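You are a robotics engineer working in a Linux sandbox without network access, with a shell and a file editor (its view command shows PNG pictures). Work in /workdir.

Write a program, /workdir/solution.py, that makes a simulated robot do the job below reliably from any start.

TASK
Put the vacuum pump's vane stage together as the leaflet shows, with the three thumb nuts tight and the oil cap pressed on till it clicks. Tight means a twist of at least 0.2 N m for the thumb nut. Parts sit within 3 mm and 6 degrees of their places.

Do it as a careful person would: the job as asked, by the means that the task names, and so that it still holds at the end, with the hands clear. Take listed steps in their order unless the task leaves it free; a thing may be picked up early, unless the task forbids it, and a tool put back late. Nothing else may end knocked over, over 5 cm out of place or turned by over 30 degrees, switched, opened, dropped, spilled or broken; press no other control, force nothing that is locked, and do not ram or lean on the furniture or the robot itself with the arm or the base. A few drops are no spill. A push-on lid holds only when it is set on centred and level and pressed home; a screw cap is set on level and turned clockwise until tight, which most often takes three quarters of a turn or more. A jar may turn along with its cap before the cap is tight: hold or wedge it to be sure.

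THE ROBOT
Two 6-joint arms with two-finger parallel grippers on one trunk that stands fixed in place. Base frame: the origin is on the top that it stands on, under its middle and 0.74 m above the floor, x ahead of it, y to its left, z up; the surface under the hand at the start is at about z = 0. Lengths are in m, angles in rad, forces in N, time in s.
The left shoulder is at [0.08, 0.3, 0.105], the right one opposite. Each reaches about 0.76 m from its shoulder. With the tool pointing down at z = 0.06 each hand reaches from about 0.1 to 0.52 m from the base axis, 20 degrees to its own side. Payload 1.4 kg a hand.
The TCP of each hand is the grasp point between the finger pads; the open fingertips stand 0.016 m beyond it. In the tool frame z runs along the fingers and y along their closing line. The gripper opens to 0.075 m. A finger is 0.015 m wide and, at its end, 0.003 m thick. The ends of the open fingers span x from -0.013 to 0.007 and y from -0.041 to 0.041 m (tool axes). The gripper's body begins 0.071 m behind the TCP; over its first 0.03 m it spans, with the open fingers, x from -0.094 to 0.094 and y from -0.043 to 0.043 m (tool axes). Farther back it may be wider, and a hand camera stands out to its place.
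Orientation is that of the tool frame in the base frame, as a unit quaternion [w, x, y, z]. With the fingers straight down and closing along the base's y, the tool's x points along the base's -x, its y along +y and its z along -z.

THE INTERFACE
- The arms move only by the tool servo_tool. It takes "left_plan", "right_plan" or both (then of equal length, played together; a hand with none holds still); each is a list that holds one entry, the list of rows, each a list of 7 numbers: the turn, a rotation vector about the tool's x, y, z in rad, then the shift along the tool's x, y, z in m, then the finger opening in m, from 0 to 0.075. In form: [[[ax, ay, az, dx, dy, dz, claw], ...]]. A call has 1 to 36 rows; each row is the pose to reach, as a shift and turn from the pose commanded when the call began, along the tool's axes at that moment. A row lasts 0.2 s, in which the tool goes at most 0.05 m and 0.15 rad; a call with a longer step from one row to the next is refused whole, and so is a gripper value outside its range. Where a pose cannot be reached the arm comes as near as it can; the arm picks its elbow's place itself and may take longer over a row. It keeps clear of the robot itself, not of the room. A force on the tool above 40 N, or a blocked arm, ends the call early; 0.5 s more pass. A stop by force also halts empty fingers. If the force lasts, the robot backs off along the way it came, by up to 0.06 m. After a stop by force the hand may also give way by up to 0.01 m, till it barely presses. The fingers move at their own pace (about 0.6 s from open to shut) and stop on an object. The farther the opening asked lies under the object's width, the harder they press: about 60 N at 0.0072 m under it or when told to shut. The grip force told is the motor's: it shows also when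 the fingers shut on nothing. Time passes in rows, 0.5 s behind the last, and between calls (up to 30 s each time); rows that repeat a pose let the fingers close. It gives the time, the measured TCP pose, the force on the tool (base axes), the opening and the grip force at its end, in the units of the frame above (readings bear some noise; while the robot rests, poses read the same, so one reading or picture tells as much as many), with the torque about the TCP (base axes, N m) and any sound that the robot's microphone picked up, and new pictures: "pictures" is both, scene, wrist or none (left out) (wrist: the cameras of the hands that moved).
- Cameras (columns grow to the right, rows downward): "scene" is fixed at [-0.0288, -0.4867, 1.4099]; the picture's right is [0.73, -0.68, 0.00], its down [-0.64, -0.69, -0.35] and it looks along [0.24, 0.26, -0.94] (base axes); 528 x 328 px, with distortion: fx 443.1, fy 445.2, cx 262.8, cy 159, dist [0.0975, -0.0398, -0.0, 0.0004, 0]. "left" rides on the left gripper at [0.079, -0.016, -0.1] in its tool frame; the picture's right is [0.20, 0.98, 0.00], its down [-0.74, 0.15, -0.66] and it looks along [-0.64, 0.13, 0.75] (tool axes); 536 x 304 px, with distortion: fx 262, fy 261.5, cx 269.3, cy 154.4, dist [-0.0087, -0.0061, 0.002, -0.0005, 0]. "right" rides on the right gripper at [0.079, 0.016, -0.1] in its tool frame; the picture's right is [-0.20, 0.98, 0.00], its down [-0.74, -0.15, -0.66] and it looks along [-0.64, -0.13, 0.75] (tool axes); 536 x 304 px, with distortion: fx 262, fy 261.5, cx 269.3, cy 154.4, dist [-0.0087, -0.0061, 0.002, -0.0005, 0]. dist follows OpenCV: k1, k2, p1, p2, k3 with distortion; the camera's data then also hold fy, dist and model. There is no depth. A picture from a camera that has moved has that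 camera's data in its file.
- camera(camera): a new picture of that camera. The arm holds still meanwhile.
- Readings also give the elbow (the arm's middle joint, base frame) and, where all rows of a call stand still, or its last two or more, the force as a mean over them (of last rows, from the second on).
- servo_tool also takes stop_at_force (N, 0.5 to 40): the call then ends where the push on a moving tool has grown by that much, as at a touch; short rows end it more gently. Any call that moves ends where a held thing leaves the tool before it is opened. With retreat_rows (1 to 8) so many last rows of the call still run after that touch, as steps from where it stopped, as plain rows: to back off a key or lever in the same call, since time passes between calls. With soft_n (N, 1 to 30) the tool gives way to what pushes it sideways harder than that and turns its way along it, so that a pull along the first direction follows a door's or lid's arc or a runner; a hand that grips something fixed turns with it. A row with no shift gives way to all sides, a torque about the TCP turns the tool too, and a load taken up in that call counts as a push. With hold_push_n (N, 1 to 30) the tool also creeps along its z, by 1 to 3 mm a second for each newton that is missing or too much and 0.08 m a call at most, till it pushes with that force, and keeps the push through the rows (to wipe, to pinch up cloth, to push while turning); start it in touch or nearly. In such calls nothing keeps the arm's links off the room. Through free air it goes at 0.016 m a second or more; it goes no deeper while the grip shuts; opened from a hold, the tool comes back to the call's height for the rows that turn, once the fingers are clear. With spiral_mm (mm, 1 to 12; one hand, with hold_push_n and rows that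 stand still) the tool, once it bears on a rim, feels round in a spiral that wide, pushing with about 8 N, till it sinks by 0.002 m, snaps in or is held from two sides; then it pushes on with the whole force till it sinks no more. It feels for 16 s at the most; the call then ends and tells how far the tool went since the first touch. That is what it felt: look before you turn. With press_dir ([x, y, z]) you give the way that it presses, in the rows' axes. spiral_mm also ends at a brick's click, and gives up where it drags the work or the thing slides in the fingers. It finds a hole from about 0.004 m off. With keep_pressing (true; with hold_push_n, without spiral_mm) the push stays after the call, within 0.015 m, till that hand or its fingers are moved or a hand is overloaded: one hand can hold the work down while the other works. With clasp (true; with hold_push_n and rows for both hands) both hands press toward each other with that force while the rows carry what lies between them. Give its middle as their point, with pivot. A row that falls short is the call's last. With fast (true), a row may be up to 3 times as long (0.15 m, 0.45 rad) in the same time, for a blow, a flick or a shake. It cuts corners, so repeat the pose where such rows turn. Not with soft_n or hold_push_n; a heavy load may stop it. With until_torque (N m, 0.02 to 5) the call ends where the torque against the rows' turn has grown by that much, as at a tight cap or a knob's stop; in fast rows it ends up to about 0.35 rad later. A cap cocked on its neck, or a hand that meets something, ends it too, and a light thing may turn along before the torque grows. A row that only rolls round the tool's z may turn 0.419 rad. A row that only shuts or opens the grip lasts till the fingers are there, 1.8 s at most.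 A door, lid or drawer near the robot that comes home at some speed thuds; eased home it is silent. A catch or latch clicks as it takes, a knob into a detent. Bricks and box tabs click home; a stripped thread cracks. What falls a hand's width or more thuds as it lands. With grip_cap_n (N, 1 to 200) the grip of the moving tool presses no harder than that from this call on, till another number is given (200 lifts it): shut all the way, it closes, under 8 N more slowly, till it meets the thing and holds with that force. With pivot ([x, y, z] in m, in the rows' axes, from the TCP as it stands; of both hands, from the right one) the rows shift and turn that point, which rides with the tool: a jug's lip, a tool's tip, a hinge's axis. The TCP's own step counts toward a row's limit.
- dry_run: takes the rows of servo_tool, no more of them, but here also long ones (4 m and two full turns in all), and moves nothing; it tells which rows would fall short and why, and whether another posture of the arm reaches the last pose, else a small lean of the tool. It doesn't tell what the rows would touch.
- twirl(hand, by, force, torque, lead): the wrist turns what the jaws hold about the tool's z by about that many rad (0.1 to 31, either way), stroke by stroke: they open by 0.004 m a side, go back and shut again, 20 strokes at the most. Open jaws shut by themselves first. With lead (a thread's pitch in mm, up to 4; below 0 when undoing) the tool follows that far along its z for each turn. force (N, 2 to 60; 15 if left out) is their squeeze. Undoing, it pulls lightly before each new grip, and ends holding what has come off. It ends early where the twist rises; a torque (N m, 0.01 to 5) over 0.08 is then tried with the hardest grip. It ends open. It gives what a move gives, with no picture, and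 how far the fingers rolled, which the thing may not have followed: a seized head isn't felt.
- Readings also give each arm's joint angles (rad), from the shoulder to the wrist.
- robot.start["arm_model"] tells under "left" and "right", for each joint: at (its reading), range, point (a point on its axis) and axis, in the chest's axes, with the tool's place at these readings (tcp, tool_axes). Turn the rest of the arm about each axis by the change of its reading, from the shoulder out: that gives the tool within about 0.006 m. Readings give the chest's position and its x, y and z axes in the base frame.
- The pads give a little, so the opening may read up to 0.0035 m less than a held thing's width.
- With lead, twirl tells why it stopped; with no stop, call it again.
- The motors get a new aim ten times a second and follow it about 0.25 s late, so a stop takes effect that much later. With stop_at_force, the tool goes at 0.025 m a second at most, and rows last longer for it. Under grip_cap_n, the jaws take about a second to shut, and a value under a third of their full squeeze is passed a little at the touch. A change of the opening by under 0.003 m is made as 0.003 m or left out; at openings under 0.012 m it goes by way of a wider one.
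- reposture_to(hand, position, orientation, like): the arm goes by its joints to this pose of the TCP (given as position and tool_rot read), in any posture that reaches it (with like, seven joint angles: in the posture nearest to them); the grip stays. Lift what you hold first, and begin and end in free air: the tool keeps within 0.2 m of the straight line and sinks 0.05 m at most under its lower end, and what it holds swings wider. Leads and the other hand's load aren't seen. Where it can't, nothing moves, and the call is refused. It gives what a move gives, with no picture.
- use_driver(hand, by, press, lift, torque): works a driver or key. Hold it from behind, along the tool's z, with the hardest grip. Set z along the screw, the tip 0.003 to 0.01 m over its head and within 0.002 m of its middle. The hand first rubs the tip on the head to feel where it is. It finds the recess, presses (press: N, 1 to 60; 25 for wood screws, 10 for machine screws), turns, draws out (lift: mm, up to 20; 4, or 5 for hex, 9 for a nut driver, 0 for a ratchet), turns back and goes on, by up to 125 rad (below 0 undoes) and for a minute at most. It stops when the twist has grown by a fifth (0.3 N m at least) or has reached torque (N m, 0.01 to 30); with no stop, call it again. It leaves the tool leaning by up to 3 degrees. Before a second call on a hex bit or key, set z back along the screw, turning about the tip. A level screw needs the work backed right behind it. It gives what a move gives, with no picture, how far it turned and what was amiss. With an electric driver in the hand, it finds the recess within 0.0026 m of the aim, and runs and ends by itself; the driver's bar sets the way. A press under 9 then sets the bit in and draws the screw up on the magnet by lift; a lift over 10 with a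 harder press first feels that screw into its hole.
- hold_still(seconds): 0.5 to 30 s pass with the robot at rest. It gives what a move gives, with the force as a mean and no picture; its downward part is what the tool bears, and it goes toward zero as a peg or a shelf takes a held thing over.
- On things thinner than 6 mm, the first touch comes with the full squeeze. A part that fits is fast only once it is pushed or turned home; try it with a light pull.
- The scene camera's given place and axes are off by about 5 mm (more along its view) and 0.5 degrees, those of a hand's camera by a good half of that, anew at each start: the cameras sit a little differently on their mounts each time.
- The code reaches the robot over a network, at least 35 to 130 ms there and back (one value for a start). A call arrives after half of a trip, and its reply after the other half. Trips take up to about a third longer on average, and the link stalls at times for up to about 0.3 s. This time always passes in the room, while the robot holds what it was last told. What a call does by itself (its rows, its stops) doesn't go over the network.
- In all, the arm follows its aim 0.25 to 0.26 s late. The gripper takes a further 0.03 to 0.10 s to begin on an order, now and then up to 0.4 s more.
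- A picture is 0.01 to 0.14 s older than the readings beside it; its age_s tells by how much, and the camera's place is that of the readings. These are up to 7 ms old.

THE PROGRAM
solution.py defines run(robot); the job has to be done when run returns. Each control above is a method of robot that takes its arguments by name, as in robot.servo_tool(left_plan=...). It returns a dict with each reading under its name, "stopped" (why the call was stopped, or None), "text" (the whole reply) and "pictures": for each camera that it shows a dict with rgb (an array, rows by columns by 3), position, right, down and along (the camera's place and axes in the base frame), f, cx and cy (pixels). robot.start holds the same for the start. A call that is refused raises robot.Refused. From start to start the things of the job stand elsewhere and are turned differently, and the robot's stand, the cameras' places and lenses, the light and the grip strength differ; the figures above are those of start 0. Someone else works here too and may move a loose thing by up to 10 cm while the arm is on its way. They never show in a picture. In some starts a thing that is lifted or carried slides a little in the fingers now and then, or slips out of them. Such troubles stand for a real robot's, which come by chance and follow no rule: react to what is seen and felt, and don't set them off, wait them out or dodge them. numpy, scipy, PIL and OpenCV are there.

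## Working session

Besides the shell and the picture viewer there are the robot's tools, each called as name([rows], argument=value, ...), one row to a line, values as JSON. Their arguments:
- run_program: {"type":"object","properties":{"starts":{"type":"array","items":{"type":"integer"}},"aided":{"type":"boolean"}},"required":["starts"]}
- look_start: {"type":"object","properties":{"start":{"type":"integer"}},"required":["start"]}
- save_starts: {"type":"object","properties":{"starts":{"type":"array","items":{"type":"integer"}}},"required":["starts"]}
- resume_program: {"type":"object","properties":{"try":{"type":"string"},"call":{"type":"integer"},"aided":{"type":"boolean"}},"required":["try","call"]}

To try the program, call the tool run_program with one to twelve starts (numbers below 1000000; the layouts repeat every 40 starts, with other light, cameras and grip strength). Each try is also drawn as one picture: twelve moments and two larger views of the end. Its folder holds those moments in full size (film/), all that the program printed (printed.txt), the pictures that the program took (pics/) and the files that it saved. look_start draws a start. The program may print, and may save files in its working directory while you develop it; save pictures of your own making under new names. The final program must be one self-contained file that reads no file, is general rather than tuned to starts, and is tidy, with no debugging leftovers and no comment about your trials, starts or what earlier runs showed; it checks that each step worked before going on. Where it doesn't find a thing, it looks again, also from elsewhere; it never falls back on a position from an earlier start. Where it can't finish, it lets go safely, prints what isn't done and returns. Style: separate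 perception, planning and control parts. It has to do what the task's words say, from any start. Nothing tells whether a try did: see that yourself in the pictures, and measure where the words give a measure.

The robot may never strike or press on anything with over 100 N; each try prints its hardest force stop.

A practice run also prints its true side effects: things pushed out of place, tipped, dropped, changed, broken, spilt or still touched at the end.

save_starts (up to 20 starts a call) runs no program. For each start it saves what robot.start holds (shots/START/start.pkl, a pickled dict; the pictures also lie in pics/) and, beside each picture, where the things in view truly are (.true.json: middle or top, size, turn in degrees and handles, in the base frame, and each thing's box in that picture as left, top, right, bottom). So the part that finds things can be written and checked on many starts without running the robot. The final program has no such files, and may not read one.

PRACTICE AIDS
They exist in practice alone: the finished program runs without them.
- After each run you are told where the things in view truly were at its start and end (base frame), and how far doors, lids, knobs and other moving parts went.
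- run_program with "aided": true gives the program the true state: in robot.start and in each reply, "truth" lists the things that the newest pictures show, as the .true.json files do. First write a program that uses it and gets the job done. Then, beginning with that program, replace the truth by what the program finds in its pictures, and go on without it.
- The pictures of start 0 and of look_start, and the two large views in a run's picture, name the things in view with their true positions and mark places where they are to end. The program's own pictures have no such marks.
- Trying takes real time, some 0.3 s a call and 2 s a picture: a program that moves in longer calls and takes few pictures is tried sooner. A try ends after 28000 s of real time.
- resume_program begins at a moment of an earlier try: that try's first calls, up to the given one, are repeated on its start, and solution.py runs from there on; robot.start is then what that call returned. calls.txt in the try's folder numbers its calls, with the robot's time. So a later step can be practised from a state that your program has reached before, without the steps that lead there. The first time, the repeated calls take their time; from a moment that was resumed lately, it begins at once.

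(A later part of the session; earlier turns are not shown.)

```bash
cd /workdir && cat src/25_kinds.py && cat src/30_perception.py
```

```text
ALL_ROUND = np.arange(0, 360, 15)
PITCHES = (-38, -30, -20, -10, 0, 10, 20, 30, 40, 50)
SWEEP = 0.019  # how far off its middle the wide open fingers may come down on a small thing
SLANTS = (-90, -70, -55, -45, -40, 45, 50, 60, 70, 80, 90)


def pinches(yaws, width, floor, top, at=(0, 0), cost=0.0, pitches=PITCHES, wall=False):
    """Ways to pinch a thing from above between two heights: (tool pose in the thing, width, cost).
    The fingers close level, across the yaw, and may lean about their closing line. On a curved
    wall the middle of the pads, which widen backward, goes to the given spot."""
    found = []
    for yaw, pitch in itertools.product(np.asarray(yaws) * DEG, np.asarray(pitches) * DEG):
        beyond = ((top - floor) / 2 - FINGER_FRONT * abs(np.sin(pitch))) / np.cos(pitch)
        aside = wall * (top - floor) / 2 * np.tan(40 * DEG - pitch)
        tool = (shift(np.array([*at, (top + floor) / 2]) * MM) @ spin(Z, yaw) @ shift(-aside * MM, 0, 0)
                @ spin(Y, -pitch) @ DOWN @ shift(0, 0, (beyond - FINGER[0, 0]) * MM))
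        found.append((tool, width * MM, cost))
    return found


def slanted_pinches(yaws, width, floor, depth):
    """Pinches that suit a thing both standing and lying, and so can turn it from one to the other. The
    fingertips reach down its axis to the floor, and past the axis by the depth."""
    found = []
    for yaw, pitch in itertools.product(np.asarray(yaws) * DEG, SLANTS):
        tool, side = spin(Y, -pitch * DEG) @ DOWN, np.sign(pitch)
        x, _, z = apply(tool, FINGER_TIP).T
        found.append((spin(Z, yaw) @ shift(side * (depth * MM - max(side * x)), 0, floor * MM - min(z)) @ tool,
                      width * MM, 3.0))
    return found


def end_pinches(length, radius, floor, roll=0):
    """Pinches on the two ends of a lying thing."""
    lying = shift(0, 0, radius * MM) @ spin(X, np.pi / 2) @ spin(Z, roll * DEG) @ shift(0, 0, -length / 2 * MM)
    return [(inverse(lying) @ tool, width, 4.0)
            for tool, width, _ in pinches((0, 180), length, floor, 2 * radius, pitches=(-20, 0, 20, 40))]


def lug_pinches(lugs, height, width, slants):
    """Pinches across some lugs of a disc, from beyond its rim or from below, which can lay it over."""
    return [(spin(Z, lug * DEG) @ shift(np.array([*STUDS[0], height / 2]) * MM) @ spin(Y, slant * DEG) @ spin(Z, yaw)
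             @ DOWN @ shift(0, 0, (5 - FINGER[0, 0]) * MM), width * MM, 3.0)
            for lug, slant, yaw in itertools.product(lugs, slants, (0, np.pi))]


def wall_pinches(places):
    """Pinches on the wall of the ring, at some angles round it."""
    return [grip for a in places for grip in pinches((a - 90, a + 90), 11, 15, 28, wall=True,
                                                     at=32.9 * np.array([np.cos(a * DEG), np.sin(a * DEG)]))]


def from_below(grips, height):
    """The same grips from the other end of a thing."""
    return [(shift(0, 0, height * MM) @ spin(X, np.pi) @ tool, width, cost + 1) for tool, width, cost in grips]


def any_colour(r, g, b):
    return r >= 0


def brass(r, g, b):
    return (g > 1.18 * b) & (r > g) & (g > 0.7 * r)


def red(r, g, b):
    return r > 1.3 * g


def brown(r, g, b):
    return r > 1.16 * g


def glinting(r, g, b):
    """Thin streaks that are brighter than what lies beside them."""
    return g > 1.15 * cv2.morphologyEx(g, cv2.MORPH_OPEN, np.ones((13, 13)))


class Kind:
    """A kind of thing.
    turns: the turns about its axis that change nothing. Each of them repeats the given grips.
    sweeps: grips that may also begin off its middle, so that the fingers draw it out of a tight spot.
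    falls: the tilts and rolls in which it may lie after a fall; reversible: its two ends are alike.
    topples: the tilts and rolls from which it tips back upright when it is let go.
    crowns: the places on top where to press it. weight: in kg.
    proof, colour, spots: what a find must show: a share of its outline, and a colour at some spots
    (or not that colour, if it is plain). lenience: how much less of a share does after a long search."""

    def __init__(self, name, shape, turns=(0,), grips=(), sweeps=(), falls=(), topples=(), reversible=False,
                 crowns=((0, 0),), weight=0.0, proof=0.7, lenience=0.13, colour=any_colour, spots=None, plain=False):
        self.name, self.shape, self.reversible, self.weight = name, shape, reversible, weight
        self.turns, self.round = spin(Z, np.asarray(turns) * DEG), len(turns) > 4
        grips = [(*grip, 0.0) for grip in grips]
        grips += [(tool, width, cost + 3, aside) for tool, width, cost in sweeps for aside in (-SWEEP, SWEEP)]
        self.grips = np.array([turn @ grip[0] for turn in self.turns for grip in grips])
        self.widths, self.costs, self.asides = (np.tile([grip[k] for grip in grips], len(turns)) for k in (1, 2, 3))
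        self.rests = [self.resting(tilt * DEG, roll * DEG) for tilt, roll in [(0, 0), *falls]]
        self.topples = [self.resting(tilt * DEG, roll * DEG) for tilt, roll in topples]
        self.crowns = np.array([(x * MM, y * MM, shape.corners[:, 2].max()) for x, y in crowns])
        around = shape.middle + 0.4 * shape.radius * np.array(list(itertools.product((-1, 0, 1), repeat=3)))
        self.proof, self.lenience, self.colour, self.plain = proof, lenience, colour, plain
        self.spots = around if spots is None else np.array(spots) * MM

    def resting(self, tilt, roll):
        """Its pose on a level top."""
        T = spin(X, tilt) @ spin(Z, roll) @ shift(-self.shape.middle * Z)
        return shift(0, 0, -self.shape.lowest(T)) @ T

    def yaws(self, rest):
        """The yaws in which it looks different when it rests so. A reversible thing lies top toward the robot."""
        if abs(rest[2, 2]) < 0.99:
            return -np.arange(0, np.pi if self.reversible else 2 * np.pi, 3.5 * MM / self.shape.radius)
        return np.zeros(1) if self.round else np.arange(0, 2 * np.pi / len(self.turns), 4.5 * MM / self.shape.radius)


def both_ends(grips, height):
    return grips + from_below(grips, height)


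LEAFLET = Kind("leaflet", leaflet_shape(), proof=0.92, lenience=0.0)
PUMP = Kind("pump base", pump_shape(), proof=0.75, lenience=0.1)
PIN_RACK = Kind("pin rack", rack_shape(15, 38, 14.8, 60), (0, 180), proof=0.82, lenience=0.06, colour=brown,
                spots=[(0, -19, 20), (0, 19, 20)], plain=True)
VANE_RACK = Kind("vane rack", rack_shape(16, 74, 12.5, 94), (0, 180), proof=0.74, lenience=0.0, colour=brown,
                 spots=np.add(VANE_PLACES, (0, 0, 20)))
PIN = Kind("dowel pin", pin_shape(), ALL_ROUND, falls=[(90, 0)], reversible=True,
           proof=0.74, lenience=0.06, colour=glinting, spots=[(0, 0, z) for z in range(4, 31, 2)],
           grips=pinches([0], 8, 19, 34) + both_ends(slanted_pinches([0], 8, 15, 2.9), 34) + end_pinches(34, 4, 1.1))
ROTOR = Kind("rotor", rotor_shape(), (0, 90, 180, 270), crowns=[(11, 11), (-11, -11)], weight=0.3,
             falls=[(90, roll) for roll in (0, 22, 45, 68)], reversible=True,
             grips=pinches((30, 45, 60), 52, 10, 28) + both_ends(slanted_pinches((30, 60), 52, 8, 9), 28))
RING = Kind("stator ring", ring_shape(), crowns=[(30, 17), (0, 34), (-34, 0), (0, -34), (30, -17)], weight=0.5,
            topples=[(55, 90 - lug) for lug in (0, 120, 240)],
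            grips=wall_pinches((30, 90, 150, 165, 180, 195, 210, 270, 330))
            + lug_pinches((0, 120, 240), STAGE_MM, 20.3, (75, 90, 105)))
VANE = Kind("vane", vane_shape(), (0, 180), falls=[(90, 0), (90, 90)], reversible=True,
            colour=brown, spots=[(0, 0, 9), (0, 0, 18)],
            grips=pinches([0], 5.6, 17, 27) + pinches([90], 15.4, 17, 27, cost=1.5)
            + end_pinches(27, 2.8, 1.1) + end_pinches(27, 7.7, 3, roll=90)
            + both_ends(slanted_pinches([0], 5.6, 14.5, 6) + slanted_pinches([90], 15.4, 14.5, 1.8), 27))
COVER = Kind("end cover", cover_shape(), (0, 120, 240), falls=[(145, 90)], topples=[(66, 90)], weight=0.13,
             grips=pinches(range(0, 120, 15), 27.5, 11, 23) + lug_pinches([0], COVER_MM, 21.6, range(90, 151, 10)))
NUT = Kind("thumb nut", nut_shape(), ALL_ROUND, falls=[(90, 0), (68.3, 0), (180, 0)], colour=brass,
           grips=pinches([0], 26, 9, 22) + slanted_pinches([0], 26, 9, 8) + end_pinches(22, 13, 5)
           + from_below(pinches([0], 26, 2, 11) + slanted_pinches([0], 26, 2, 8), 22),
           sweeps=pinches([0], 26, 11, 22, pitches=PITCHES[:4]))
CAP = Kind("oil cap", cap_shape(), ALL_ROUND, falls=[(90, 0), (180, 0)], colour=red,
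           grips=both_ends(pinches([0], 22, 4, 16) + slanted_pinches([0], 22, 4, 7), 16) + end_pinches(16, 11, 4),
           sweeps=pinches([0], 22, 6, 16, pitches=PITCHES[:4]))
NUT_STEP = 5 * DEG
NUT_SWEEPS = [np.array([grip[0] for grip in pinches(np.arange(720, 0, -NUT_STEP / DEG), 26, 9, 22, pitches=[pitch])])
              for pitch in (15, 25, 5, 35)]
NUT_OPENING = 0.042
FINGERTIPS = np.array([grip[0] for grip in pinches(ALL_ROUND, 0, 0, 0, pitches=(0, 10, 20, 30))])
CONTENTS = {PIN_RACK: (PIN, PIN_PLACES), VANE_RACK: (VANE, VANE_PLACES)}
# ======================================================================================
# Perception: one Kalman filter holds the errors of both arms and the poses of all things.
# It is fed by fitting the edges of the shapes to the pictures.
# ======================================================================================

def spread(tilt, yaw, across, height):
    """Standard deviations of a pose, from degrees and mm."""
    return np.array([tilt * DEG, tilt * DEG, yaw * DEG, across * MM, across * MM, height * MM])


def level(T, sigma):
    """The covariance of the pose T, from standard deviations along the base's axes."""
    axes = np.kron(np.eye(2), T[:3, :3])
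    return axes.T @ np.diag(np.square(sigma)) @ axes


def batches(count, size):
    return [slice(start, start + size) for start in range(0, count, size)]


class Belief:
    """The joint covariance of all estimates. Each estimate keeps its own mean."""

    def __init__(self):
        self.cov, self.members = np.zeros((0, 0)), []

    def add(self, member, size):
        self.cov = np.pad(self.cov, (0, size))
        self.members.append(member)
        return np.arange(len(self.cov) - size, len(self.cov))

    def loosen(self, slot, sigma, keep=1.0):
        self.cov[slot] *= np.reshape(keep, (-1, 1))
        self.cov[:, slot] *= keep
        self.cov[slot, slot] += np.square(sigma)

    def relation(self, a, b):
        """The pose of frame b in frame a, and how it depends on the estimates."""
        Tb = b.pose()
        return inverse(a.pose()) @ Tb, adjoint(inverse(Tb)) @ (b.jacobian() - a.jacobian())

    def update(self, a, b, measured, information, pull=np.zeros(6)):
        """Takes in a measurement of the pose of b in a."""
        total = np.zeros(len(self.cov))
        for _ in range(3):
            T, J = self.relation(a, b)
            gain = self.cov @ J.T @ np.linalg.inv(np.eye(6) + information @ J @ self.cov @ J.T)
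            step = gain @ (pull + information @ (untwist(inverse(T) @ measured) + J @ total)) - total
            for member in self.members:
                member.correct(step[member.slot])
            total += step
            if abs(step).max() < 2e-3:
                break
        self.cov -= gain @ information @ J @ self.cov
        self.cov = (self.cov + self.cov.T) / 2


class Frame:
    """An estimated pose, relative to a parent frame or to the base frame."""

    def __init__(self, belief, parent=None, local=np.eye(4), sigma=np.zeros(6)):
        self.belief, self.slot = belief, belief.add(self, 6)
        self.put(parent, local, sigma)

    def put(self, parent, local, sigma):
        self.parent, self.local = parent, local
        self.belief.loosen(self.slot, 0.0, keep=0.0)
        self.belief.cov[np.ix_(self.slot, self.slot)] = level(self.pose(), sigma)

    def correct(self, step):
        self.local = self.local @ twist(step)

    def turn_by(self, change):
        """Gives the frame other axes in the same body."""
        cov, A = self.belief.cov, adjoint(inverse(change))
        self.local, cov[self.slot] = self.local @ change, A @ cov[self.slot]
        cov[:, self.slot] = cov[:, self.slot] @ A.T

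    def pose(self):
        return self.local if self.parent is None else self.parent.pose() @ self.local

    def jacobian(self):
        J = np.zeros((6, len(self.belief.cov))) if self.parent is None else self.parent.jacobian()
        J[:, self.slot] += adjoint(self.pose())
        return J


class Hand:
    """Where the tool truly is: each joint differs from its reading by an offset, by sag under
    weight and by some slack that changes as the arm moves."""

    OFFSET = np.array([0.012, 0.012, 0.012, 0.045, 0.035, 0.045])
    SLACK = np.full(6, 2.5e-3)

    def __init__(self, belief, name):
        side = 1 if name == "left" else -1
        self.belief, self.name, self.chain = belief, name, Chain(side)
        self.slot, self.errors = belief.add(self, 18), np.zeros((3, 6))
        belief.loosen(self.slot, np.r_[self.OFFSET, np.full(6, 0.04), self.SLACK])
        self.q, self.gap, self.held, self.held_gap, self.finger_looks = np.zeros(6), 0.075, None, 0.0, 0
        axes = Rotation.from_matrix(np.array([[0.203 * side, 0.9792, 0], [-0.7385, 0.1531 * side, -0.6567],
                                              [-0.643, 0.1333 * side, 0.7542]]).T).as_matrix()
        self.camera_y = -0.0164 * side
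        self.camera = Frame(belief, self, pose(axes, [0.0787, self.camera_y, -0.1002]), spread(0.25, 0.25, 2.7, 2.7))

    def correct(self, step):
        self.errors += step.reshape(3, 6)

    def moved_to(self, q):
        keep = np.exp(-(abs(q - self.q) + 0.02 * np.tanh(norm(q - self.q) / 0.01)) / 0.25)
        self.errors[2] *= keep
        self.belief.loosen(self.slot[12:], self.SLACK * np.sqrt(1 - keep ** 2), keep)
        self.q = q

    def levers(self, q):
        """On each joint: the lever of the gripper's own weight, and the moment of its load in kg m."""
        own = self.chain.lever(q, (-0.035, 0, -0.1))
        if self.held is None:
            return own, 0 * own
        return own, self.held.kind.weight * self.chain.lever(q, self.held.local[:3, 3] + 0.012 * self.held.local[:3, 2])

    def strain(self, q):
        own, load = self.levers(q)
        return own + load / 0.7

    def error(self, q):
        return self.errors[0] + self.errors[1] * self.strain(q) + self.errors[2]

    def pose_at(self, q):
        return self.chain.tool(q + self.error(q))

    def pose(self):
        return self.pose_at(self.q)

    def joints_for(self, T):
        """The joint readings at which the tool truly has the pose (or poses) T."""
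        true = self.chain.joints(T)
        return true - self.error(true - self.error(true))

    def jacobian(self, q=None):
        q = self.q if q is None else q
        J = np.zeros((6, len(self.belief.cov)))
        by_joint = self.chain.jacobian(q + self.error(q), np.zeros(3))
< truncated 19 characters >lot] = np.c_[by_joint, by_joint * self.strain(q), by_joint]
        return J

    def doubt(self, q, frame):
        """The standard deviation of the TCP's place against a frame, with the joints at q."""
        J = (adjoint(inverse(self.pose_at(q))) @ (frame.jacobian() - self.jacobian(q)))[3:]
        return np.sqrt(np.trace(J @ self.belief.cov @ J.T))

    def curvature(self):
        """How far off the filter's linear reckoning may be, for as long as the hand's lean is in doubt."""
        J = self.jacobian()[:3]
        return np.trace(J @ self.belief.cov @ J.T) * np.repeat([1.0, 0.5], 3)

    def fingers(self):
        return finger_shape(self.gap, self.camera.local[1, 3])


class Picture:
    """A picture with its lens, prepared for finding edges."""

    def __init__(self, data, covered_rows=0):
        self.rgb = data["rgb"].astype(np.float32)
        self.focal = np.float32([data["f"], data.get("fy", data["f"])])
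        self.centre = np.float32([data["cx"], data["cy"]])
        self.dist = np.float32(data.get("dist", np.zeros(5)))
        self.size = np.array([self.rgb.shape[1], self.rgb.shape[0] - covered_rows])
        r, g, b = np.moveaxis(self.rgb, 2, 0)
        self.channels = np.dstack([cv2.GaussianBlur((r + g + b) / 3, (0, 0), 0.6),
                                   cv2.GaussianBlur(1.3 * (r - g), (0, 0), 0.9),
                                   cv2.GaussianBlur(0.4 * (r + g) - 0.8 * b, (0, 0), 0.9)])
        self.slopes = [cv2.Sobel(self.channels, -1, *d) / 8 for d in ((1, 0), (0, 1))]
        self.grain = max(0.6, float(np.median(norm(self.slopes[0]))))
        self.maps = {}

    def project(self, points):
        p = points[..., :2] / np.maximum(points[..., 2:], 1e-3)
        x, y = p[..., 0], p[..., 1]
        k1, k2, p1, p2, _ = self.dist
        r2 = np.minimum(x * x + y * y, 2.0)
        k = 1 + k1 * r2 + k2 * r2 * r2
        bent = np.stack([x * k + 2 * p1 * x * y + p2 * (r2 + 2 * x * x),
                         y * k + p1 * (r2 + 2 * y * y) + 2 * p2 * x * y], -1)
        return bent * self.focal + self.centre

    def shows(self, uv, border=2):
        return ((uv > border) & (uv < self.size - 1 - border)).all(-1)

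    def sample(self, image, uv, interpolation=cv2.INTER_LINEAR):
        return cv2.remap(image, uv.astype(np.float32), None, interpolation, borderMode=cv2.BORDER_REPLICATE)

    def mask(self, colour):
        return colour(*cv2.split(cv2.GaussianBlur(self.rgb, (0, 0), 1.0))).astype(np.uint8)

    def shows_colour(self, colour, spots, share=0.7):
        """Whether a share of some spots, given in the camera's frame, have a colour close by."""
        u, v = np.moveaxis(np.clip(self.project(spots) + 0.5, 0, self.size - 1).astype(int), -1, 0)
        return cv2.dilate(self.mask(colour), np.ones((5, 5)))[v, u].mean(-1) > share

    def nearest_edges(self, uv, normals, reach):
        """The offset of the best edge along each normal, and its weight from 0 (none) to 1."""
        offsets = np.arange(-reach - 1, reach + 1.01, 0.5)
        beside = np.c_[-normals[:, 1], normals[:, 0]]
        line = uv[:, None] + offsets[:, None] * normals[:, None]
        profile = sum(self.sample(self.channels, line + k * beside[:, None], cv2.INTER_CUBIC) for k in (-1, 0, 1)) / 3
        slope = norm(profile[:, 2:] - profile[:, :-2])
        before, peak, after, offsets = slope[:, :-2], slope[:, 1:-1], slope[:, 2:], offsets[2:-2]
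        is_edge = (peak >= before) & (peak > after) & (peak > 2 * self.grain)
        merit = is_edge * np.sqrt(peak) * np.exp(-0.5 * (offsets / (0.7 * reach)) ** 2)
        best = np.arange(len(uv)), merit.argmax(1)
        a, b, c = before[best], peak[best], after[best]
        return (offsets[best[1]] + 0.25 * (a - c) / np.minimum(a - 2 * b + c, -1e-6),
                is_edge[best] * b / (b + 4 * self.grain))

    def edge_maps(self, blur):
        """For eight directions of the normal: how much each pixel looks like such an edge."""
        if None not in self.maps:
            across = [norm(self.slopes[0] * np.cos(a) + self.slopes[1] * np.sin(a)) for a in np.arange(8) * np.pi / 8]
            strength = [np.maximum(across[k] - across[k - 4], 0).astype(np.float32) for k in range(8)]
            self.maps[None] = [s / (s + 4 * self.grain) for s in strength]
        if blur not in self.maps:
            box = np.ones((2 * int(blur / 1.5) + 1,) * 2)
            maps = np.array([cv2.GaussianBlur(cv2.dilate(m, box), (0, 0), 0.7 * blur) for m in self.maps[None]])
            maps[:, [0, self.size[1] - 1]] = maps[:, :, [0, -1]] = 0.15
            self.maps[blur] = maps
        return self.maps[blur]

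    def edge_score(self, uv, normals, blur):
        """The mean of the edge maps over the last axis of the points."""
        direction = np.round(np.arctan2(normals[..., 1], normals[..., 0]) * 8 / np.pi).astype(int) % 8
        u, v = (np.clip(uv[..., k] + 0.5, 0, self.size[k] - 1).astype(int) for k in (0, 1))
        return self.edge_maps(blur)[direction, v, u].mean(-1)


class Outline:
    """The edges of a shape that a picture should show when the shape has the pose T in the camera.
    Blockers are other shapes with their poses in the camera."""

    def __init__(self, picture, shape, T, blockers=(), most=700):
        self.picture = picture
        eye = inverse(T)[:3, 3]
        points, tangents = shape.edges(eye)
        seen = apply(T, points)
        uv = picture.project(seen)
        in_view = (seen[:, 2] > 0.03) & picture.shows(uv)
        length = norm(picture.project(seen + MM * tangents @ T[:3, :3].T) - uv) * in_view
        self.spacing = max(2.0, length.sum() / most)
        chosen = np.flatnonzero(np.diff(np.floor(np.cumsum(length) / self.spacing), prepend=0))
        chosen = chosen[~shape.hides(points[chosen], eye, -0.2 * MM)]
        for other, pose_of_other in blockers:
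            into = inverse(pose_of_other)
            chosen = chosen[~other.hides(apply(into, seen[chosen]), into[:3, 3], 0.7 * MM)]
        self.points, self.tangents = points[chosen], tangents[chosen]
        self.length = len(chosen) * self.spacing
        apart = cdist(uv[chosen], uv[chosen]) / self.spacing
        self.shares = 1 / np.exp(-apart ** 2).sum(1)  # edges that fall on one line in the picture count once

    def at(self, T):
        """Pixels, unit normals, and how the pixels move with a small twist of the shape."""
        seen = apply(T, self.points)
        depth = np.maximum(seen[:, 2], 0.02)
        lens = np.zeros((len(seen), 2, 3))
        lens[:, 0, 0] = lens[:, 1, 1] = 1
        lens[:, :, 2] = -seen[:, :2] / depth[:, None]
        by_shift = (lens * self.picture.focal[:, None] / depth[:, None, None]) @ T[:3, :3]
        along = unit(np.einsum("nij,nj->ni", by_shift, self.tangents))
        by_turn = np.cross(self.points[:, None], by_shift)
        return self.picture.project(seen), np.c_[along[:, 1], -along[:, 0]], np.concatenate([by_turn, by_shift], 2)

    def search(self, T, cov, count=3):
        """The few poses, within the spread cov about T, that lay the outline best on edges."""
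        uv, normals, J = (a[::max(1, len(self.points) // 160)] for a in self.at(T))
        root = np.linalg.cholesky(cov + 1e-12 * np.eye(6))
        _, pixels, ways = np.linalg.svd(np.einsum("ni,nij->nj", normals, J @ root) / np.sqrt(len(uv)),
                                        full_matrices=False)
        step = 1.5
        while np.prod(2 * np.floor(3.2 * pixels / step) + 1) > 60000:
            step *= 1.1
        axes = [np.arange(-n, n + 1) * step / max(p, 1e-9) for p, n in zip(pixels, np.floor(3.2 * pixels / step))]
        grid = np.stack(np.meshgrid(*axes), -1).reshape(-1, len(axes))
        grid = grid[norm(grid) < 3.5]
        twists = grid @ ways @ root.T
        score = np.concatenate([self.picture.edge_score(uv + np.tensordot(twists[batch], J, (1, 2)),
                                                        normals, round(step / 1.5))
                                for batch in batches(len(grid), 500)]) * (1 - 0.012 * norm(grid) ** 2)
        found, least = [], 0.85 * score.max()
        while len(found) < count and score.max() >= least:
            best = score.argmax()
            found.append(T @ twist(twists[best]))
            score[norm((grid - grid[best]) * pixels) < 1.6 * step] = -1
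        return found

    def refine(self, T, prior, cov, reaches):
        """Pulls the outline onto the edges nearby; the prior pose holds it with the spread cov."""
        stiffness = np.linalg.inv(cov + 1e-12 * np.eye(6))
        for reach in reaches:
            uv, normals, J = self.at(T)
            offsets, weights = self.picture.nearest_edges(uv, normals, reach)
            J = np.einsum("ni,nij->nj", normals, J)
            step = np.zeros(6)
            for _ in range(2):
                robust = weights / (1 + ((offsets - J @ step) / (0.3 * reach)) ** 2)
                information = J.T @ (J * robust[:, None]) * self.spacing
                pull = J.T @ (robust * offsets) * self.spacing
                step = np.linalg.solve(information + stiffness, pull + stiffness @ untwist(inverse(T) @ prior))
            T = T @ twist(step)
        agreement = np.minimum(1.5 * weights, 1) * np.exp(-0.5 * ((offsets - J @ step) / 0.6) ** 2)
        support = agreement @ self.shares / max(self.shares.sum(), 1e-9)
        return Sighting(T, information, pull - information @ step, support, self.length)


class Sighting:
    """A pose fitted to a picture: how well it is pinned down, and what share of the outline agrees."""

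    def __init__(self, T, information, pull, support, length):
        self.T, self.information, self.pull, self.support, self.length = T, information, pull, support, length
        self.soften(spread(0.06, 0.06, 0.08, 0.08))

    def soften(self, sigma):
        """Allows for an error that the picture doesn't show."""
        share = np.linalg.inv(np.eye(6) + self.information * sigma ** 2)
        self.information, self.pull = share @ self.information, share @ self.pull

    def surprise(self, prior, cov):
        """How badly this disagrees with a prior pose of the spread cov (a chi-square)."""
        miss = untwist(inverse(prior) @ self.T)
        return miss @ np.linalg.solve(np.eye(6) + self.information @ cov, self.information @ miss)


def fit_shape(picture, shape, prior, cov, blockers=()):
    """Fits a shape to a picture near its expected pose in the camera; None if it is out of sight."""
    outline = Outline(picture, shape, prior, blockers)
    if outline.length < 24:
        return None
    tries = [outline.refine(T, prior, cov, (3, 2)) for T in outline.search(prior, cov)]
    best = max(tries, key=lambda t: t.support - t.surprise(prior, cov) / outline.length)
    outline = Outline(picture, shape, best.T, blockers)
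    return outline.refine(best.T, prior, cov, (2, 1.5, 1.5)) if outline.length >= 24 else None


def room_in_view(points):
    """How far points (in the frame of a hand's camera) lie inside the part of its view that the
    shut fingers leave free."""
    x, y, z = np.moveaxis(points, -1, 0)
    past_fingers = np.maximum(0.85 * abs(x) - 0.53 * (y + 0.2 * z), -y - 0.2 * z)
    return np.minimum.reduce([z - abs(x), y + 0.58 * z, 0.4 * z - y, past_fingers])


def upper_edges(shape, rest):
    """The points and tangents of the edges of a resting shape that show from above, well mixed."""
    eye = apply(inverse(rest), 10 * Z[None])[0]
    points, tangents = shape.edges(eye)
    upper = np.flatnonzero(~shape.hides(points + 3 * MM * unit(eye), eye, 0.1 * MM))
    upper = upper[np.argsort(np.arange(len(upper)) * 0.618 % 1)]
    return points[upper], tangents[upper]


def scan(picture, camera, points, tangents, places, turns, count, facing=-2.0):
    """The few placements, each one of the places and turns, that lay some edges best on edges of the
    picture. facing is the least cosine between the turned z axis and the way to the camera."""
    into = inverse(camera)
    offsets = (apply(turns, points[:150]) @ into[:3, :3].T).astype(np.float32)
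    ways = (tangents[:150] @ np.swapaxes(into[:3, :3] @ turns[:, :3, :3], 1, 2)).astype(np.float32)
    origins = apply(into, places).astype(np.float32)
    place, turn = np.nonzero(np.float32(unit(camera[:3, 3] - places)) @ np.float32(turns[:, :3, 2].T) > facing)
    for used, kept in ((6, 60000), (20, 4000), (150, 1000)) if len(place) else ():
        scores = []
        for batch in batches(len(place), 40000 // used):
            seen, way = origins[place[batch], None] + offsets[turn[batch], :used], ways[turn[batch], :used]
            along = way[..., :2] * seen[..., 2:] - seen[..., :2] * way[..., 2:]
            scores.append(picture.edge_score(picture.project(seen), along[..., ::-1] * np.float32([1, -1]), 2))
        score = np.concatenate(scores)
        best = np.flatnonzero(score >= np.quantile(score, max(0.0, 1 - kept / len(score))))
        best = best[np.argsort(-score[best])]
        place, turn = place[best], turn[best]
    found, apart = [], 0.008 + 0.05 * np.ptp(points, axis=0).max()
    while len(found) < count and len(place):
        found.append(shift(places[place[0]]) @ turns[turn[0]])
        turned = norm(turns[turn, :3, :3] - turns[turn[0], :3, :3]).max(1)
        other = (norm(places[place] - places[place[0]]) > apart) | (turned > 0.39)
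        place, turn = place[other], turn[other]
    return found


def leaning_discs(picture, camera, shape, places):
    """Rough poses of a lugged disc at any tilt, with its middle at one of the places. Its circles tell
    its axis, and then the lugs tell its turn about that."""
    points, tangents = upper_edges(shape, np.eye(4))
    circles = abs((unit(points * [1, 1, 0]) * tangents).sum(1)) < 1e-6
    axes = np.concatenate([spin(Z, np.arange(0, 2 * np.pi - 0.1, 0.2 / np.sin(tilt))) @ spin(X, tilt)
                           for tilt in np.arange(0.2, 1.7, 0.2)]) @ shift(-shape.middle * Z)
    return [T for rough in scan(picture, camera, points[circles], tangents[circles], places, axes, 30, facing=0.5)
            for T in scan(picture, camera, points, tangents, np.zeros((1, 3)),
                          rough @ spin(Z, np.arange(0, 360, 3) * DEG), 1)]


def lying_pins(picture, camera):
    """The poses of pins that lie on the table. Their sides mirror it, but a bright streak runs along each."""
    found = []
    for border in cv2.findContours(picture.mask(glinting), cv2.RETR_LIST, cv2.CHAIN_APPROX_NONE)[0]:
        rays = np.c_[(border[:, 0] - picture.centre) / picture.focal, np.ones(len(border))] @ camera[:3, :3].T
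        points = camera[:3, 3] + rays * (0.006 - camera[2, 3]) / np.minimum(rays[:, 2:], -0.1)
        (x, y), (a, b), degrees = cv2.minAreaRect(np.float32(points[:, :2]))
        if 0.029 < max(a, b) < 0.039 and min(a, b) < 0.0095 and picture.shows(border).all():
            found.append(shift(x, y, 0) @ spin(Z, -((90 * (a > b) - degrees) % 180) * DEG) @ PIN.rests[1])
    return found
```

```bash
cd /workdir && cat src/70_job.py | head -330
```

```text
# ======================================================================================
# The job
# ======================================================================================

PARTS = {PIN: 2, ROTOR: 1, RING: 1, VANE: 4, COVER: 1, NUT: 3, CAP: 1}
ON_THE_TABLE = {PUMP: 1, LEAFLET: 1, RING: 1, COVER: 1, VANE_RACK: 1, PIN_RACK: 1, ROTOR: 1, NUT: 3, CAP: 1}
PUSH_FIT = 27.0  # N, enough for the tightest dowel or cap
TIGHT = 0.2  # N m, the least twist of a nut
THREAD = 6.8 * 2 * np.pi  # the most that a nut turns before it is down
HOME = 0.002  # how far from its place a part may seem to be
CLOSE_LOOK = 0.2  # the distance from which the camera inspects a small thing


class Job:
    def __init__(self, robot, seed=0):
        self.world = World()
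        self.planner = Planner(self.world, seed)
        self.lookout = Lookout(self.world, self.planner)
        self.arms = {name: Arm(robot, self.world, hand) for name, hand in self.world.hands.items()}
        self.to_do = dict(PARTS)

    # ---- the steps of the leaflet

    def seats(self):
        """The seats in their order. The first two nuts come up again, to be tried once the third is down."""
        def at(x, y, z):
            return shift(x * MM, y * MM, z * MM)
        pump, = self.world.all(PUMP)
        for x, y in DOWELS:
            yield Seat(PIN, pump, at(x, y, -12), mouth=12, push=PUSH_FIT)
        yield Seat(ROTOR, pump, at(*SHAFT, 0), mouth=24.5)
        yield Seat(RING, pump, at(0, 0, 0), mouth=STUD_MM, release=14)
        for quarter in spin(Z, np.arange(4) * np.pi / 2):
            yield Seat(VANE, self.world.all(ROTOR)[0], quarter @ at(18.5, 0, 0), mouth=STAGE_MM, release=15)
        yield Seat(COVER, pump, at(0, 0, STAGE_MM), mouth=STUD_MM - STAGE_MM)
        nuts = [Seat(NUT, pump, at(x, y, STAGE_MM + COVER_MM), mouth=14.5, release=7.5) for x, y in STUDS]
        yield from nuts + nuts[:2]
        yield Seat(CAP, self.world.all(COVER)[0], at(0, 0, 23.2), mouth=8, push=PUSH_FIT)

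    def assemble(self):
        self.persist("table", self.survey)
        for seat in self.seats():
            self.complete(seat)

    def complete(self, seat):
        def step():
            if not seat.done and not self.is_filled(seat):
                self.fill(seat)
            if seat.kind is NUT:
                self.screw_down(seat)
        self.persist(seat.kind.name, step, seat)
        self.to_do[seat.kind] -= not seat.done
        seat.done = True

    def persist(self, name, step, seat=None):
        """Repeats a step till it has worked, and backs off after each failure."""
        for attempt in range(16):
            try:
                if attempt:
                    self.back_off(seat)
                return step()
            except Trouble as trouble:
                print(f"{name}: {trouble}")
                trace("TROUBLE", trouble)
        raise Impasse(f"{name}: giving up")

    def is_filled(self, seat):
        """Whether a part that an earlier attempt has left in the seat, or that has turned up there, is home
        after all."""
        self.search(PARTS)
        for thing in self.loose(seat):
            if thing.fitted or norm(seat.offset(thing)[3:]) < 0.012:
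                seat.thing, thing.fitted, thing.seen = thing, True, None
                try:
                    self.check(self.arm_near(thing.middle()), seat)
                    return True
                except Trouble:
                    if thing not in self.world.things:
                        raise
        return False

    def fill(self, seat):
        """Brings a part home in its seat, by way of free places on the table if one grip won't do."""
        for _ in range(4):
            self.search(PARTS)
            if seat.kind is CAP and self.world.lost_near is not None:
                self.tell_ends(*self.world.all(CAP))
            if self.planner.grips(self.loose(seat), seat):
                break
            self.rearrange(self.planner.random.choice(self.loose(seat)), seat)
        arm = self.pick(seat)
        self.present(arm, seat)
        seat.thing = arm.hand.held
        with contextlib.suppress(Slip):  # so near to the seat, it may well have fallen in
            self.insert(arm, seat)
        self.release(arm, seat)
        self.check(arm, seat)

    def rearrange(self, thing, seat):
        """Puts a thing where, or so that, it is easier to take to its seat."""
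        self.confirm(self.arm_near(thing.middle()), thing)
        try:
            spare = self.planner.spare_seat(thing, seat)
        except Trouble:
            arm = self.fish_out(thing)
            spare = self.planner.spare_seat(thing, seat)
        else:
            spare.thing = thing
            arm = self.pick(spare)
        self.set_down(arm, spare)
        if not thing.seen:
            self.confirm(arm, thing)

    def back_off(self, seat):
        """Gets the hands clear of the work, and puts down what they hold."""
        for arm in self.arms.values():
            if not is_parked(arm.hand):
                if arm.hand.held is None and arm.is_gripping():
                    arm.open_by(0.007)
                self.get_clear(arm)
                if arm.hand.held is not None:
                    self.set_down(arm, self.planner.spare_seat(arm.hand.held, seat))

    def finish(self):
        """Lets go, and takes both hands away."""
        for arm in self.arms.values():
            with contextlib.suppress(Trouble):
                if arm.hand.held is not None:
                    self.back_off(None)
                if not is_parked(arm.hand):
                    self.travel(arm, PARKED)

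    def report(self):
        undone = ", ".join(f"{count} x {kind.name}" for kind, count in self.to_do.items() if count)
        print(f"Not done: {undone}." if undone else "The vane stage is together, the nuts are tight and the cap is on.")

    # ---- getting about

    def get_clear(self, arm):
        """Lifts the hand out of the work: straight up as far as the wrist can, then by shoulder and elbow alone."""
        for _ in range(2):
            try:
                arm.rise(APPROACH, learn=False)
            except Trouble:
                arm.follow([arm.hand.q, self.planner.raised(arm.hand, arm.hand.q, APPROACH)], learn=False)
            if arm.held_back:
                self.edge_away(arm)

    def edge_away(self, arm):
        """Frees a hand that the robot holds back from its own body, by the best way that the robot allows."""
        for path in self.planner.ways_out(arm.hand):
            if arm.can_follow(path[1:], arm.opening):
                trace("edging away", path[-1] - path[0])
                arm.follow(path, stride=0.012, learn=False)
                return

    def travel(self, arm, goal, opening=None, look=False):
        """Takes a free route to a posture, and another if the robot holds the arm back far from it."""
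        if opening is not None and not self.planner.may_open(arm.hand, opening):
            trace("no room to open")
            self.get_clear(arm)
        for _ in range(4):
            path = self.planner.route(arm.hand, goal, max(arm.hand.gap, opening or 0))
            if opening is not None:
                arm.opening = opening
            arm.follow(path, look=look)
            if not arm.held_back or abs(goal - arm.hand.q).max() < 0.3:
                return
            self.edge_away(arm)

    def use(self, hand):
        """The arm of a hand, once the other arm is out of its way."""
        for arm in self.arms.values():
            if arm.hand is not hand and not is_parked(arm.hand):
                self.travel(arm, PARKED)
        return self.arms[hand.name]

    def arm_near(self, point):
        """The arm that is handiest for a close look at a point."""
        def bother(hand):
            no_view = self.planner.viewpoint(hand, point, CLOSE_LOOK + 0.01) is None
            return norm(point - hand.chain.base) + 0.1 * is_parked(hand) + no_view
        return self.use(min(self.world.hands.values(), key=bother))

    def close_in(self, arm, target, tolerance):
        """Brings the tool to a target, checking by sight. The target is a function, as each picture may shift it."""
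        misses, setbacks = [], 0
        while True:
            misses.append(norm((target() - arm.hand.pose())[:3, 3]))
            trace("at grip", untwist(inverse(arm.hand.pose()) @ target()) / np.repeat([DEG, MM], 3))
            setbacks += len(misses) > 1 and misses[-1] > 0.8 * min(misses[:-1])
            if misses[-1] < tolerance or setbacks == 3:
                break
            arm.nudge(target(), target()[:3, 3], spread(1.5, 1.5, 1, 1), look=True)
        if misses[-1] > tolerance + 0.0025:
            raise Trouble("the fingers do not get to it")

    # ---- finding things

    def survey(self):
        for arm in self.arms.values():
            arm.follow(between([arm.hand.q, self.planner.raised(arm.hand, arm.hand.q, 0.1), PARKED]), look=True)
        self.search(ON_THE_TABLE)

    def search(self, wanted):
        """Looks the table over, view by view, till so many things of each kind are known. A soft picture
        or a flat light hides some edges, so less proof will do as time goes on. How a lost thing lies is
        told only by a close look."""
        def missing():
            return [kind for kind, count in wanted.items() if len(self.world.all(kind)) < count]
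        unseen, lost_near = {kind: 1.0 for kind in missing()}, self.world.lost_near
        for k, point in enumerate(() if lost_near is None else self.lookout.close_to(lost_near)):
            if missing():
                self.look_around(point, missing(), 1 if k else 4)
        for view in range(48):
            kinds = [kind for kind in missing() if kind is not LEAFLET or view < 8]
            if not kinds:
                return
            likely = self.lookout.expectation(lost_near)
            hand, posture = self.lookout.next_view(kinds, [likely * unseen[kind] for kind in kinds])
            self.travel(self.use(hand), posture, 0.0, look=True)
            for kind, shown in zip(kinds, self.lookout.coverage(hand, hand.q[None], kinds)):
                unseen[kind] = unseen[kind] * (1 - 0.8 * shown[0])
                self.world.lenience[kind] = kind.lenience * np.interp(view, (3, 9, 24), (0, 0.65, 1))
                while kind in missing() and (thing := self.world.discover(kind)):
                    if lost_near is not None:
                        self.world.things.remove(thing)
                        self.look_around(thing.middle(), [kind], 3)
                        break
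        raise Impasse("found no " + ", no ".join(kind.name for kind in kinds))

    def look_around(self, point, kinds, views):
        """Looks at a place from several sides, till a thing of one of the kinds has shown from two."""
        arm, eyes = self.arm_near(point), []
        while len(eyes) < views and self.look_at(arm, point, 0.25, eyes, 0.0):
            eyes.append(arm.hand.camera.pose()[:3, 3])
            for thing in filter(None, map(self.world.discover, kinds)):
                if self.inspect(arm, thing, eyes[-1:]) is None:
                    self.inspect(arm, thing, [eyes[-1], arm.hand.camera.pose()[:3, 3]])
                if self.world.shows_plainly(thing):
                    return
                trace("phantom")
                self.world.things.remove(thing)

    def look_at(self, arm, point, distance, unlike, opening, axis=Z):
        """Takes a picture of a point from another side than some earlier ones, if the arm can."""
        tool = self.planner.viewpoint(arm.hand, point, distance, unlike, axis)
        if tool is not None:
            self.travel(arm, arm.hand.joints_for(tool), opening, look=True)
        return tool is not None

    def inspect(self, arm, thing, unlike=(), distance=CLOSE_LOOK, axis=Z):
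        """Takes a good look at a thing, and tells whether it shows."""
        distance += 0.6 * thing.shape.radius
        shows = self.look_at(arm, thing.middle(), distance, unlike, WIDE_OPEN, axis) and thing.seen
        if shows and thing.kind is RING and thing.parent is None:
            self.world.sort_lugs(thing)
        return shows

    def confirm(self, arm, thing, unlike=(), axis=Z):
        """Takes a good look at a thing if there is room for one, and counts it as lost if it doesn't show."""
        before = self.world.picture
        if not self.inspect(arm, thing, unlike, axis=axis) and self.world.picture is not before:
            trace("MOVED", thing.name)
            self.world.lose(thing)
            raise Trouble("it is not where it seemed to be")

    def tell_ends(self, cap):
        """Looks at an end of the cap, to know which way round it is."""
        arm, eyes = self.arm_near(cap.middle()), []
        while len(eyes) < 3:
            self.confirm(arm, cap, eyes, cap.pose()[:3, 2])
            if self.world.sort_ends(cap):
                return
            eyes.append(arm.hand.camera.pose()[:3, 3])

    def get_bearings(self, arm, thing, q):
        """Looks at a thing from a safe distance till the hand knows its way to a posture close to it."""
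        hand, eyes = arm.hand, []
        while len(eyes) < 3 and hand.doubt(q, thing) > 4.5 * MM:
            trace("doubt", thing.name, hand.doubt(q, thing) / MM)
            self.inspect(arm, thing, eyes, CLOSE_LOOK + (0 if eyes else 0.03))
            eyes.append(hand.camera.pose()[:3, 3])

    # ---- picking up

    def loose(self, seat):
        """The parts that may go to a seat: the one that is meant for it, else all that are in none."""
        if seat.thing in self.world.things:
            return [seat.thing]
        return [thing for thing in self.world.all(seat.kind) if not thing.fitted]

    def may_go(self, arm, way_down, opening):
        """Whether there is a free route to a way down, and the robot lets the arm go along both."""
        with contextlib.suppress(Trouble):
            return arm.can_follow(np.r_[self.planner.route(arm.hand, way_down[0], opening), way_down], opening)
        return False

    def choose(self, seat):
        """The best way to take a part for the seat."""
        for thing, hand, k in self.planner.grips(self.loose(seat), seat):
            reach, arm = Reach(self.planner, thing, hand, k), self.use(hand)
            if self.may_go(arm, reach.joints((reach.height, reach.height / 2, 0, -0.003)), reach.opening):
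                return arm, reach
            thing.bar(hand, k)
        raise Trouble("no grip on it is left to try")

    def reach_for(self, seat):
        """Brings open fingers over a thing for the seat, planning anew if a closer look shifts it."""
        for _ in range(8):
            arm, reach = self.choose(seat)
            hand, thing, planned = arm.hand, reach.thing, reach.joints([0])[0]
            trace("grip", thing.name, hand.name, "yaw", round(yaw_of(reach.pose() @ DOWN) / DEG), "pitch", round(np.arcsin(-reach.pose()[2, 0]) / DEG), round(np.arcsin(-thing.kind.grips[reach.k][2, 0]) / DEG), round(thing.kind.widths[reach.k] / MM), "aside", thing.kind.asides[reach.k], "open", round(reach.opening / MM), "room", round(reach.room / MM), reach.height)
            if seat.parent is not None:
                over_seat = hand.joints_for(seat.pose(seat.entry) @ thing.kind.turns @ thing.kind.grips[reach.k])
                self.get_bearings(arm, seat.parent, over_seat[ease(over_seat).argmax()])
            self.get_bearings(arm, thing, planned)
            if not abs(reach.joints([0]) - planned).max() < 0.04:
                continue
            before = thing.middle()
            self.travel(arm, reach.joints([reach.height])[0], reach.opening, look=True)
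            if not thing.seen:
                self.confirm(arm, thing)
            if norm(thing.middle() - before) < 0.008 and reach.room_at([0], reach.opening)[0] > min(reach.room - MM, 0):
                if norm((hand.pose() - reach.pose(reach.height))[:3, 3]) < APPROACH:
                    return arm, reach
                thing.bar(hand, reach.k)
        raise Trouble("the hand does not get over it")

    def pick(self, seat):
```

```bash
cd /workdir && cat src/70_job.py | tail -n +331
```

```text
        arm, reach = self.reach_for(seat)
        hand, thing = arm.hand, reach.thing
        thing.bar(hand, reach.k)
        thing.misses += 1
        self.close_in(arm, lambda: reach.pose(reach.height), np.clip(reach.room, 2.5 * MM, 8 * MM))
        flat = thing.middle()[2] - thing.shape.lowest(thing.pose()) < 0.005
        self.close_in(arm, lambda: reach.pose(0.004 * flat), 1.6 * MM)
        if flat:  # the fingertips have to go right down beside it
            arm.rise(thing.shape.lowest(thing.pose()) - apply(hand.pose(), FINGER_TIP)[:, 2].min() - 0.5 * MM,
                     learn=False)
        arm.shut_on(thing.kind.widths[reach.k])
        self.world.grasp(hand, thing, reach.k)
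        arm.rise(reach.height, look=True)
        trace("in hand", (untwist(thing.local @ thing.kind.grips[reach.k]) / np.repeat([DEG, MM], 3)))
        return arm

    def fish_out(self, thing):
        """Lifts a thing that no proper grip gets to, by nipping its top any way that there is room for."""
        for hand, grip in self.planner.rough_grips(thing) if thing.is_small_and_loose() else ():
            arm = self.use(hand)
            way_down = hand.joints_for(shift(thing.middle() + np.outer([APPROACH, APPROACH / 2, 0], Z)) @ grip)
            if self.may_go(arm, way_down, WIDE_OPEN):
                break
        else:
            raise Trouble("there is no way to grip it")
        trace("fish out", thing.name, hand.name, (thing.middle() / MM).round(), untwist(grip @ DOWN) / np.repeat([DEG, MM], 3))
        self.get_bearings(arm, thing, way_down[-1])
        self.travel(arm, hand.joints_for(shift(thing.middle() + APPROACH * Z) @ grip), WIDE_OPEN, look=True)
        for height in (APPROACH / 2, 0):
            with contextlib.suppress(Trouble):  # near enough may do
                self.close_in(arm, lambda: shift(thing.middle() + height * Z) @ grip, 2 * MM + height / 10)
        arm.rest(0.0, rows=5)
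        if not arm.is_gripping():
            raise Trouble("the fingers missed it")
        self.world.nip(hand, thing, thing.shape.middle, spread(5, 10, 3, 2))
        arm.rise(APPROACH, look=True)
        return arm

    # ---- putting in

    def carry(self, arm, seat, height, fine=False, **options):
        """Moves the held thing straight to a height over its seat. Returns how it lies to the seat."""
        thing, goal = arm.hand.held, seat.pose(height)
        if thing.kind.round:
            goal = goal @ spin(Z, yaw_of(inverse(goal) @ thing.pose()))
        if fine:
            turn = min(1.5, 0.035 / thing.shape.radius)
            arm.nudge(goal @ inverse(thing.local), thing.pose()[:3, 3], spread(turn, turn, 0.7, 1.5), look=True)
        else:
            arm.move(goal @ inverse(thing.local), look=True, **options)
        trace("offset", seat, thing, f"at {height / MM:.0f}")
        return seat.offset(thing)

    def present(self, arm, seat):
        hand = arm.hand
        turn = self.planner.best_turn(hand, seat)
        if turn is None:
            raise Trouble("its place is out of reach")
        seat.local = seat.local @ turn
        self.travel(arm, hand.joints_for(seat.pose(seat.entry) @ inverse(hand.held.local)), look=True)
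        trace("offset", seat, hand.held, "presented")

    def line_up(self, arm, seat):
        """Brings the held thing just over the mouth of its seat."""
        offset = seat.offset(arm.hand.held)
        for _ in range(5):
            if offset[5] < seat.mouth + MM:
                arm.rise(seat.mouth + 0.006 - offset[5])
            offset = self.carry(arm, seat, seat.mouth + (0.004 if norm(offset[3:5]) < 0.006 else 0.01), fine=True)
            if norm(offset[3:5]) < 0.8 * MM and abs(offset[2]) * arm.hand.held.shape.radius < 0.6 * MM:
                return

    def insert(self, arm, seat):
        """Lowers the held thing through the mouth of its seat, by sight and then by feel."""
        thing, arm.clicked = arm.hand.held, False
        for _ in range(4):
            self.line_up(arm, seat)
            if thing.seen is False and thing.shape.radius > 0.04:
                raise Trouble("it has shifted in the fingers")
            offset = self.carry(arm, seat, max(seat.mouth - 0.007, seat.release - 0.002), learn=False)
            if offset[5] > seat.mouth - 0.004:
                if angle_between(arm.hand.pose()[:3, 2], -Z) < 36 * DEG:
                    arm.feel_in(8, 0.004)
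                else:  # the soft wrist of a slanting hand would wander off in a spiral
                    arm.press(9)
                offset = seat.offset(thing)
                trace("offset", seat, thing, "spiral")
            if norm(offset[3:5]) > 0.008:  # it has slid off to one side
                continue
            if offset[5] < seat.mouth - 0.004:
                break
            self.world.touch(thing, seat.pose(seat.mouth)[2, 3])
        else:
            raise Trouble("it does not go in")
        if offset[5] > seat.release + 0.003:
            offset = self.carry(arm, seat, seat.release, learn=False)
        if seat.push or offset[5] > seat.release + 0.003:
            arm.press(seat.push or 12)
            offset = seat.offset(thing)
            trace("offset", seat, thing, "pressed")
        if offset[5] > seat.release + 0.004 and not seat.push:
            raise Trouble("it sticks on the way in")

    def release(self, arm, seat):
        """Lets go, and looks where the thing has come to rest. All but a nut or a push fit slide on down."""
        thing = seat.thing
        rest = np.clip(seat.offset(thing)[5], 0, seat.mouth - 0.004) * (1 if seat.kind is NUT or seat.push else 0.25)
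        self.world.release(arm.hand, thing, seat.parent, seat.local @ shift(0, 0, rest),
                           spread(1, 1, 0.6, 1 + seat.release / MM / 3))
        thing.fitted = True
        arm.open_by(0.007)
        arm.rise(APPROACH, look=True)
        trace("offset", seat, thing, f"left {thing.seen}")

    def set_down(self, arm, spare):
        """Leaves the held thing in a free place of the table."""
        thing = arm.hand.held
        self.present(arm, spare)
        self.line_up(arm, spare)
        _, _, yaw, x, y, _ = self.carry(arm, spare, -0.002, learn=False)
        self.world.release(arm.hand, thing, None, shift(x, y, 0) @ spare.pose(),
                           spread(0.05, 3 + abs(yaw) / DEG, 2, 0.2))
        arm.open_by(0.012)
        arm.rise(APPROACH, look=True)

    def check(self, arm, seat):
        """Makes sure that a thing is in its seat, and presses it home if it stands proud."""
        thing, eyes = seat.thing, []
        while not self.shows_in_seat(thing, seat):
            if len(eyes) == 2:
                self.world.lose(thing)
                raise Trouble("it is not in its place")
            self.inspect(arm, thing, eyes)
            eyes.append(arm.hand.camera.pose()[:3, 3])
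        offset = seat.offset(thing)
        if norm(offset[3:5]) > 1.5 * HOME or norm(offset[:3]) > 5 * DEG:
            raise Trouble("it sits askew")
        if thing.kind is CAP and not arm.clicked:
            self.tamp(arm, thing, seat)
            if not arm.clicked:
                raise Trouble("it has not clicked")
        elif thing.kind is not NUT and offset[5] > (HOME / 2 if thing.kind is PIN else HOME):
            if abs(self.tamp(arm, thing, seat)) > HOME + 1.5 * MM:
                raise Trouble("it does not go home")

    def shows_in_seat(self, thing, seat):
        """Whether the newest picture shows it. Of a vane that is home, only a brown patch in the slot shows."""
        if thing.kind is not VANE or thing.seen and seat.offset(thing)[5] > 0.007:
            return thing.seen
        seat.expect(0.0, 0.5)
        return self.world.shows_colour(thing, VANE.crowns)

    def tamp(self, arm, thing, seat):
        """Presses on a thing with the shut fingertips. Returns the height over the seat at which they feel it."""
        hand = arm.hand
        tips = self.planner.fingertips_on(hand, thing)
        self.travel(arm, hand.joints_for(shift(0, 0, APPROACH) @ thing.pose() @ tips), 0.0, look=True)
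        self.close_in(arm, lambda: thing.pose() @ shift(0, 0, 0.004) @ tips, 1.5 * MM)
        arm.move(seat.pose() @ tips, learn=False)
        arm.press(seat.push or 10)
        height = (hand.pose() - seat.pose() @ tips)[2, 3]
        trace("tamped", height / MM)
        if height > -2 * HOME:  # else they have slid off it
            seat.expect(max(height, 0.0), 1)
        arm.rise(APPROACH, look=True)
        return height

    # ---- the nuts

    def screw_down(self, seat):
        """Turns a nut clockwise, stroke by stroke, till it is down and withstands twice the least twist,
        or till the fingers have slid round it for more than a turn under one and a half times that."""
        nut, slid = seat.thing, 0.0
        hand, grips = self.planner.stroke(nut, seat)
        arm, sweep, free_turn = self.use(hand), len(grips) * NUT_STEP, 0.0 if seat.done else THREAD
        self.get_bearings(arm, seat.parent, hand.joints_for(seat.pose() @ grips[0]))
        self.travel(arm, hand.joints_for(seat.pose(APPROACH) @ grips[0]), NUT_OPENING, look=True)
        for turned in np.arange(0, free_turn + 6 * np.pi, sweep):
            self.close_in(arm, lambda: seat.pose() @ grips[0], 2.5 * MM)
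            arm.shut_on(NUT.widths[0])
            path = np.r_[[hand.q], hand.joints_for(seat.pose() @ grips[1:])]
            withstood = arm.wring(path, 2.1 * TIGHT, briskly=turned < free_turn)
            slid += sweep * (withstood > 1.5 * TIGHT)
            arm.rest(NUT_OPENING, rows=3)
            seat.expect(np.clip(seat.offset(nut)[5], 0, seat.release), 2)
            way_back = path[norm(path - hand.q).argmin():0:-1]
            arm.follow(np.r_[[hand.q], way_back, [hand.joints_for(seat.pose() @ grips[0])]], look=True)
            trace("offset", seat, nut, f"stroke {withstood:.2f}")
            if seat.offset(nut)[5] < HOME and (withstood >= 2.1 * TIGHT or slid > 3 * np.pi):
                arm.rise(APPROACH)
                return
        raise Trouble("it does not come tight")


def run(robot):
    """Does the job. If not even its first part goes in, the table may have been misread, and it begins afresh."""
    for seed in range(2):
        job = Job(robot, seed)
        try:
            job.assemble()
        except (Impasse, robot.Refused) as reason:
            print(reason)
        job.finish()
        if job.to_do != PARTS:
            break
    job.report()
```

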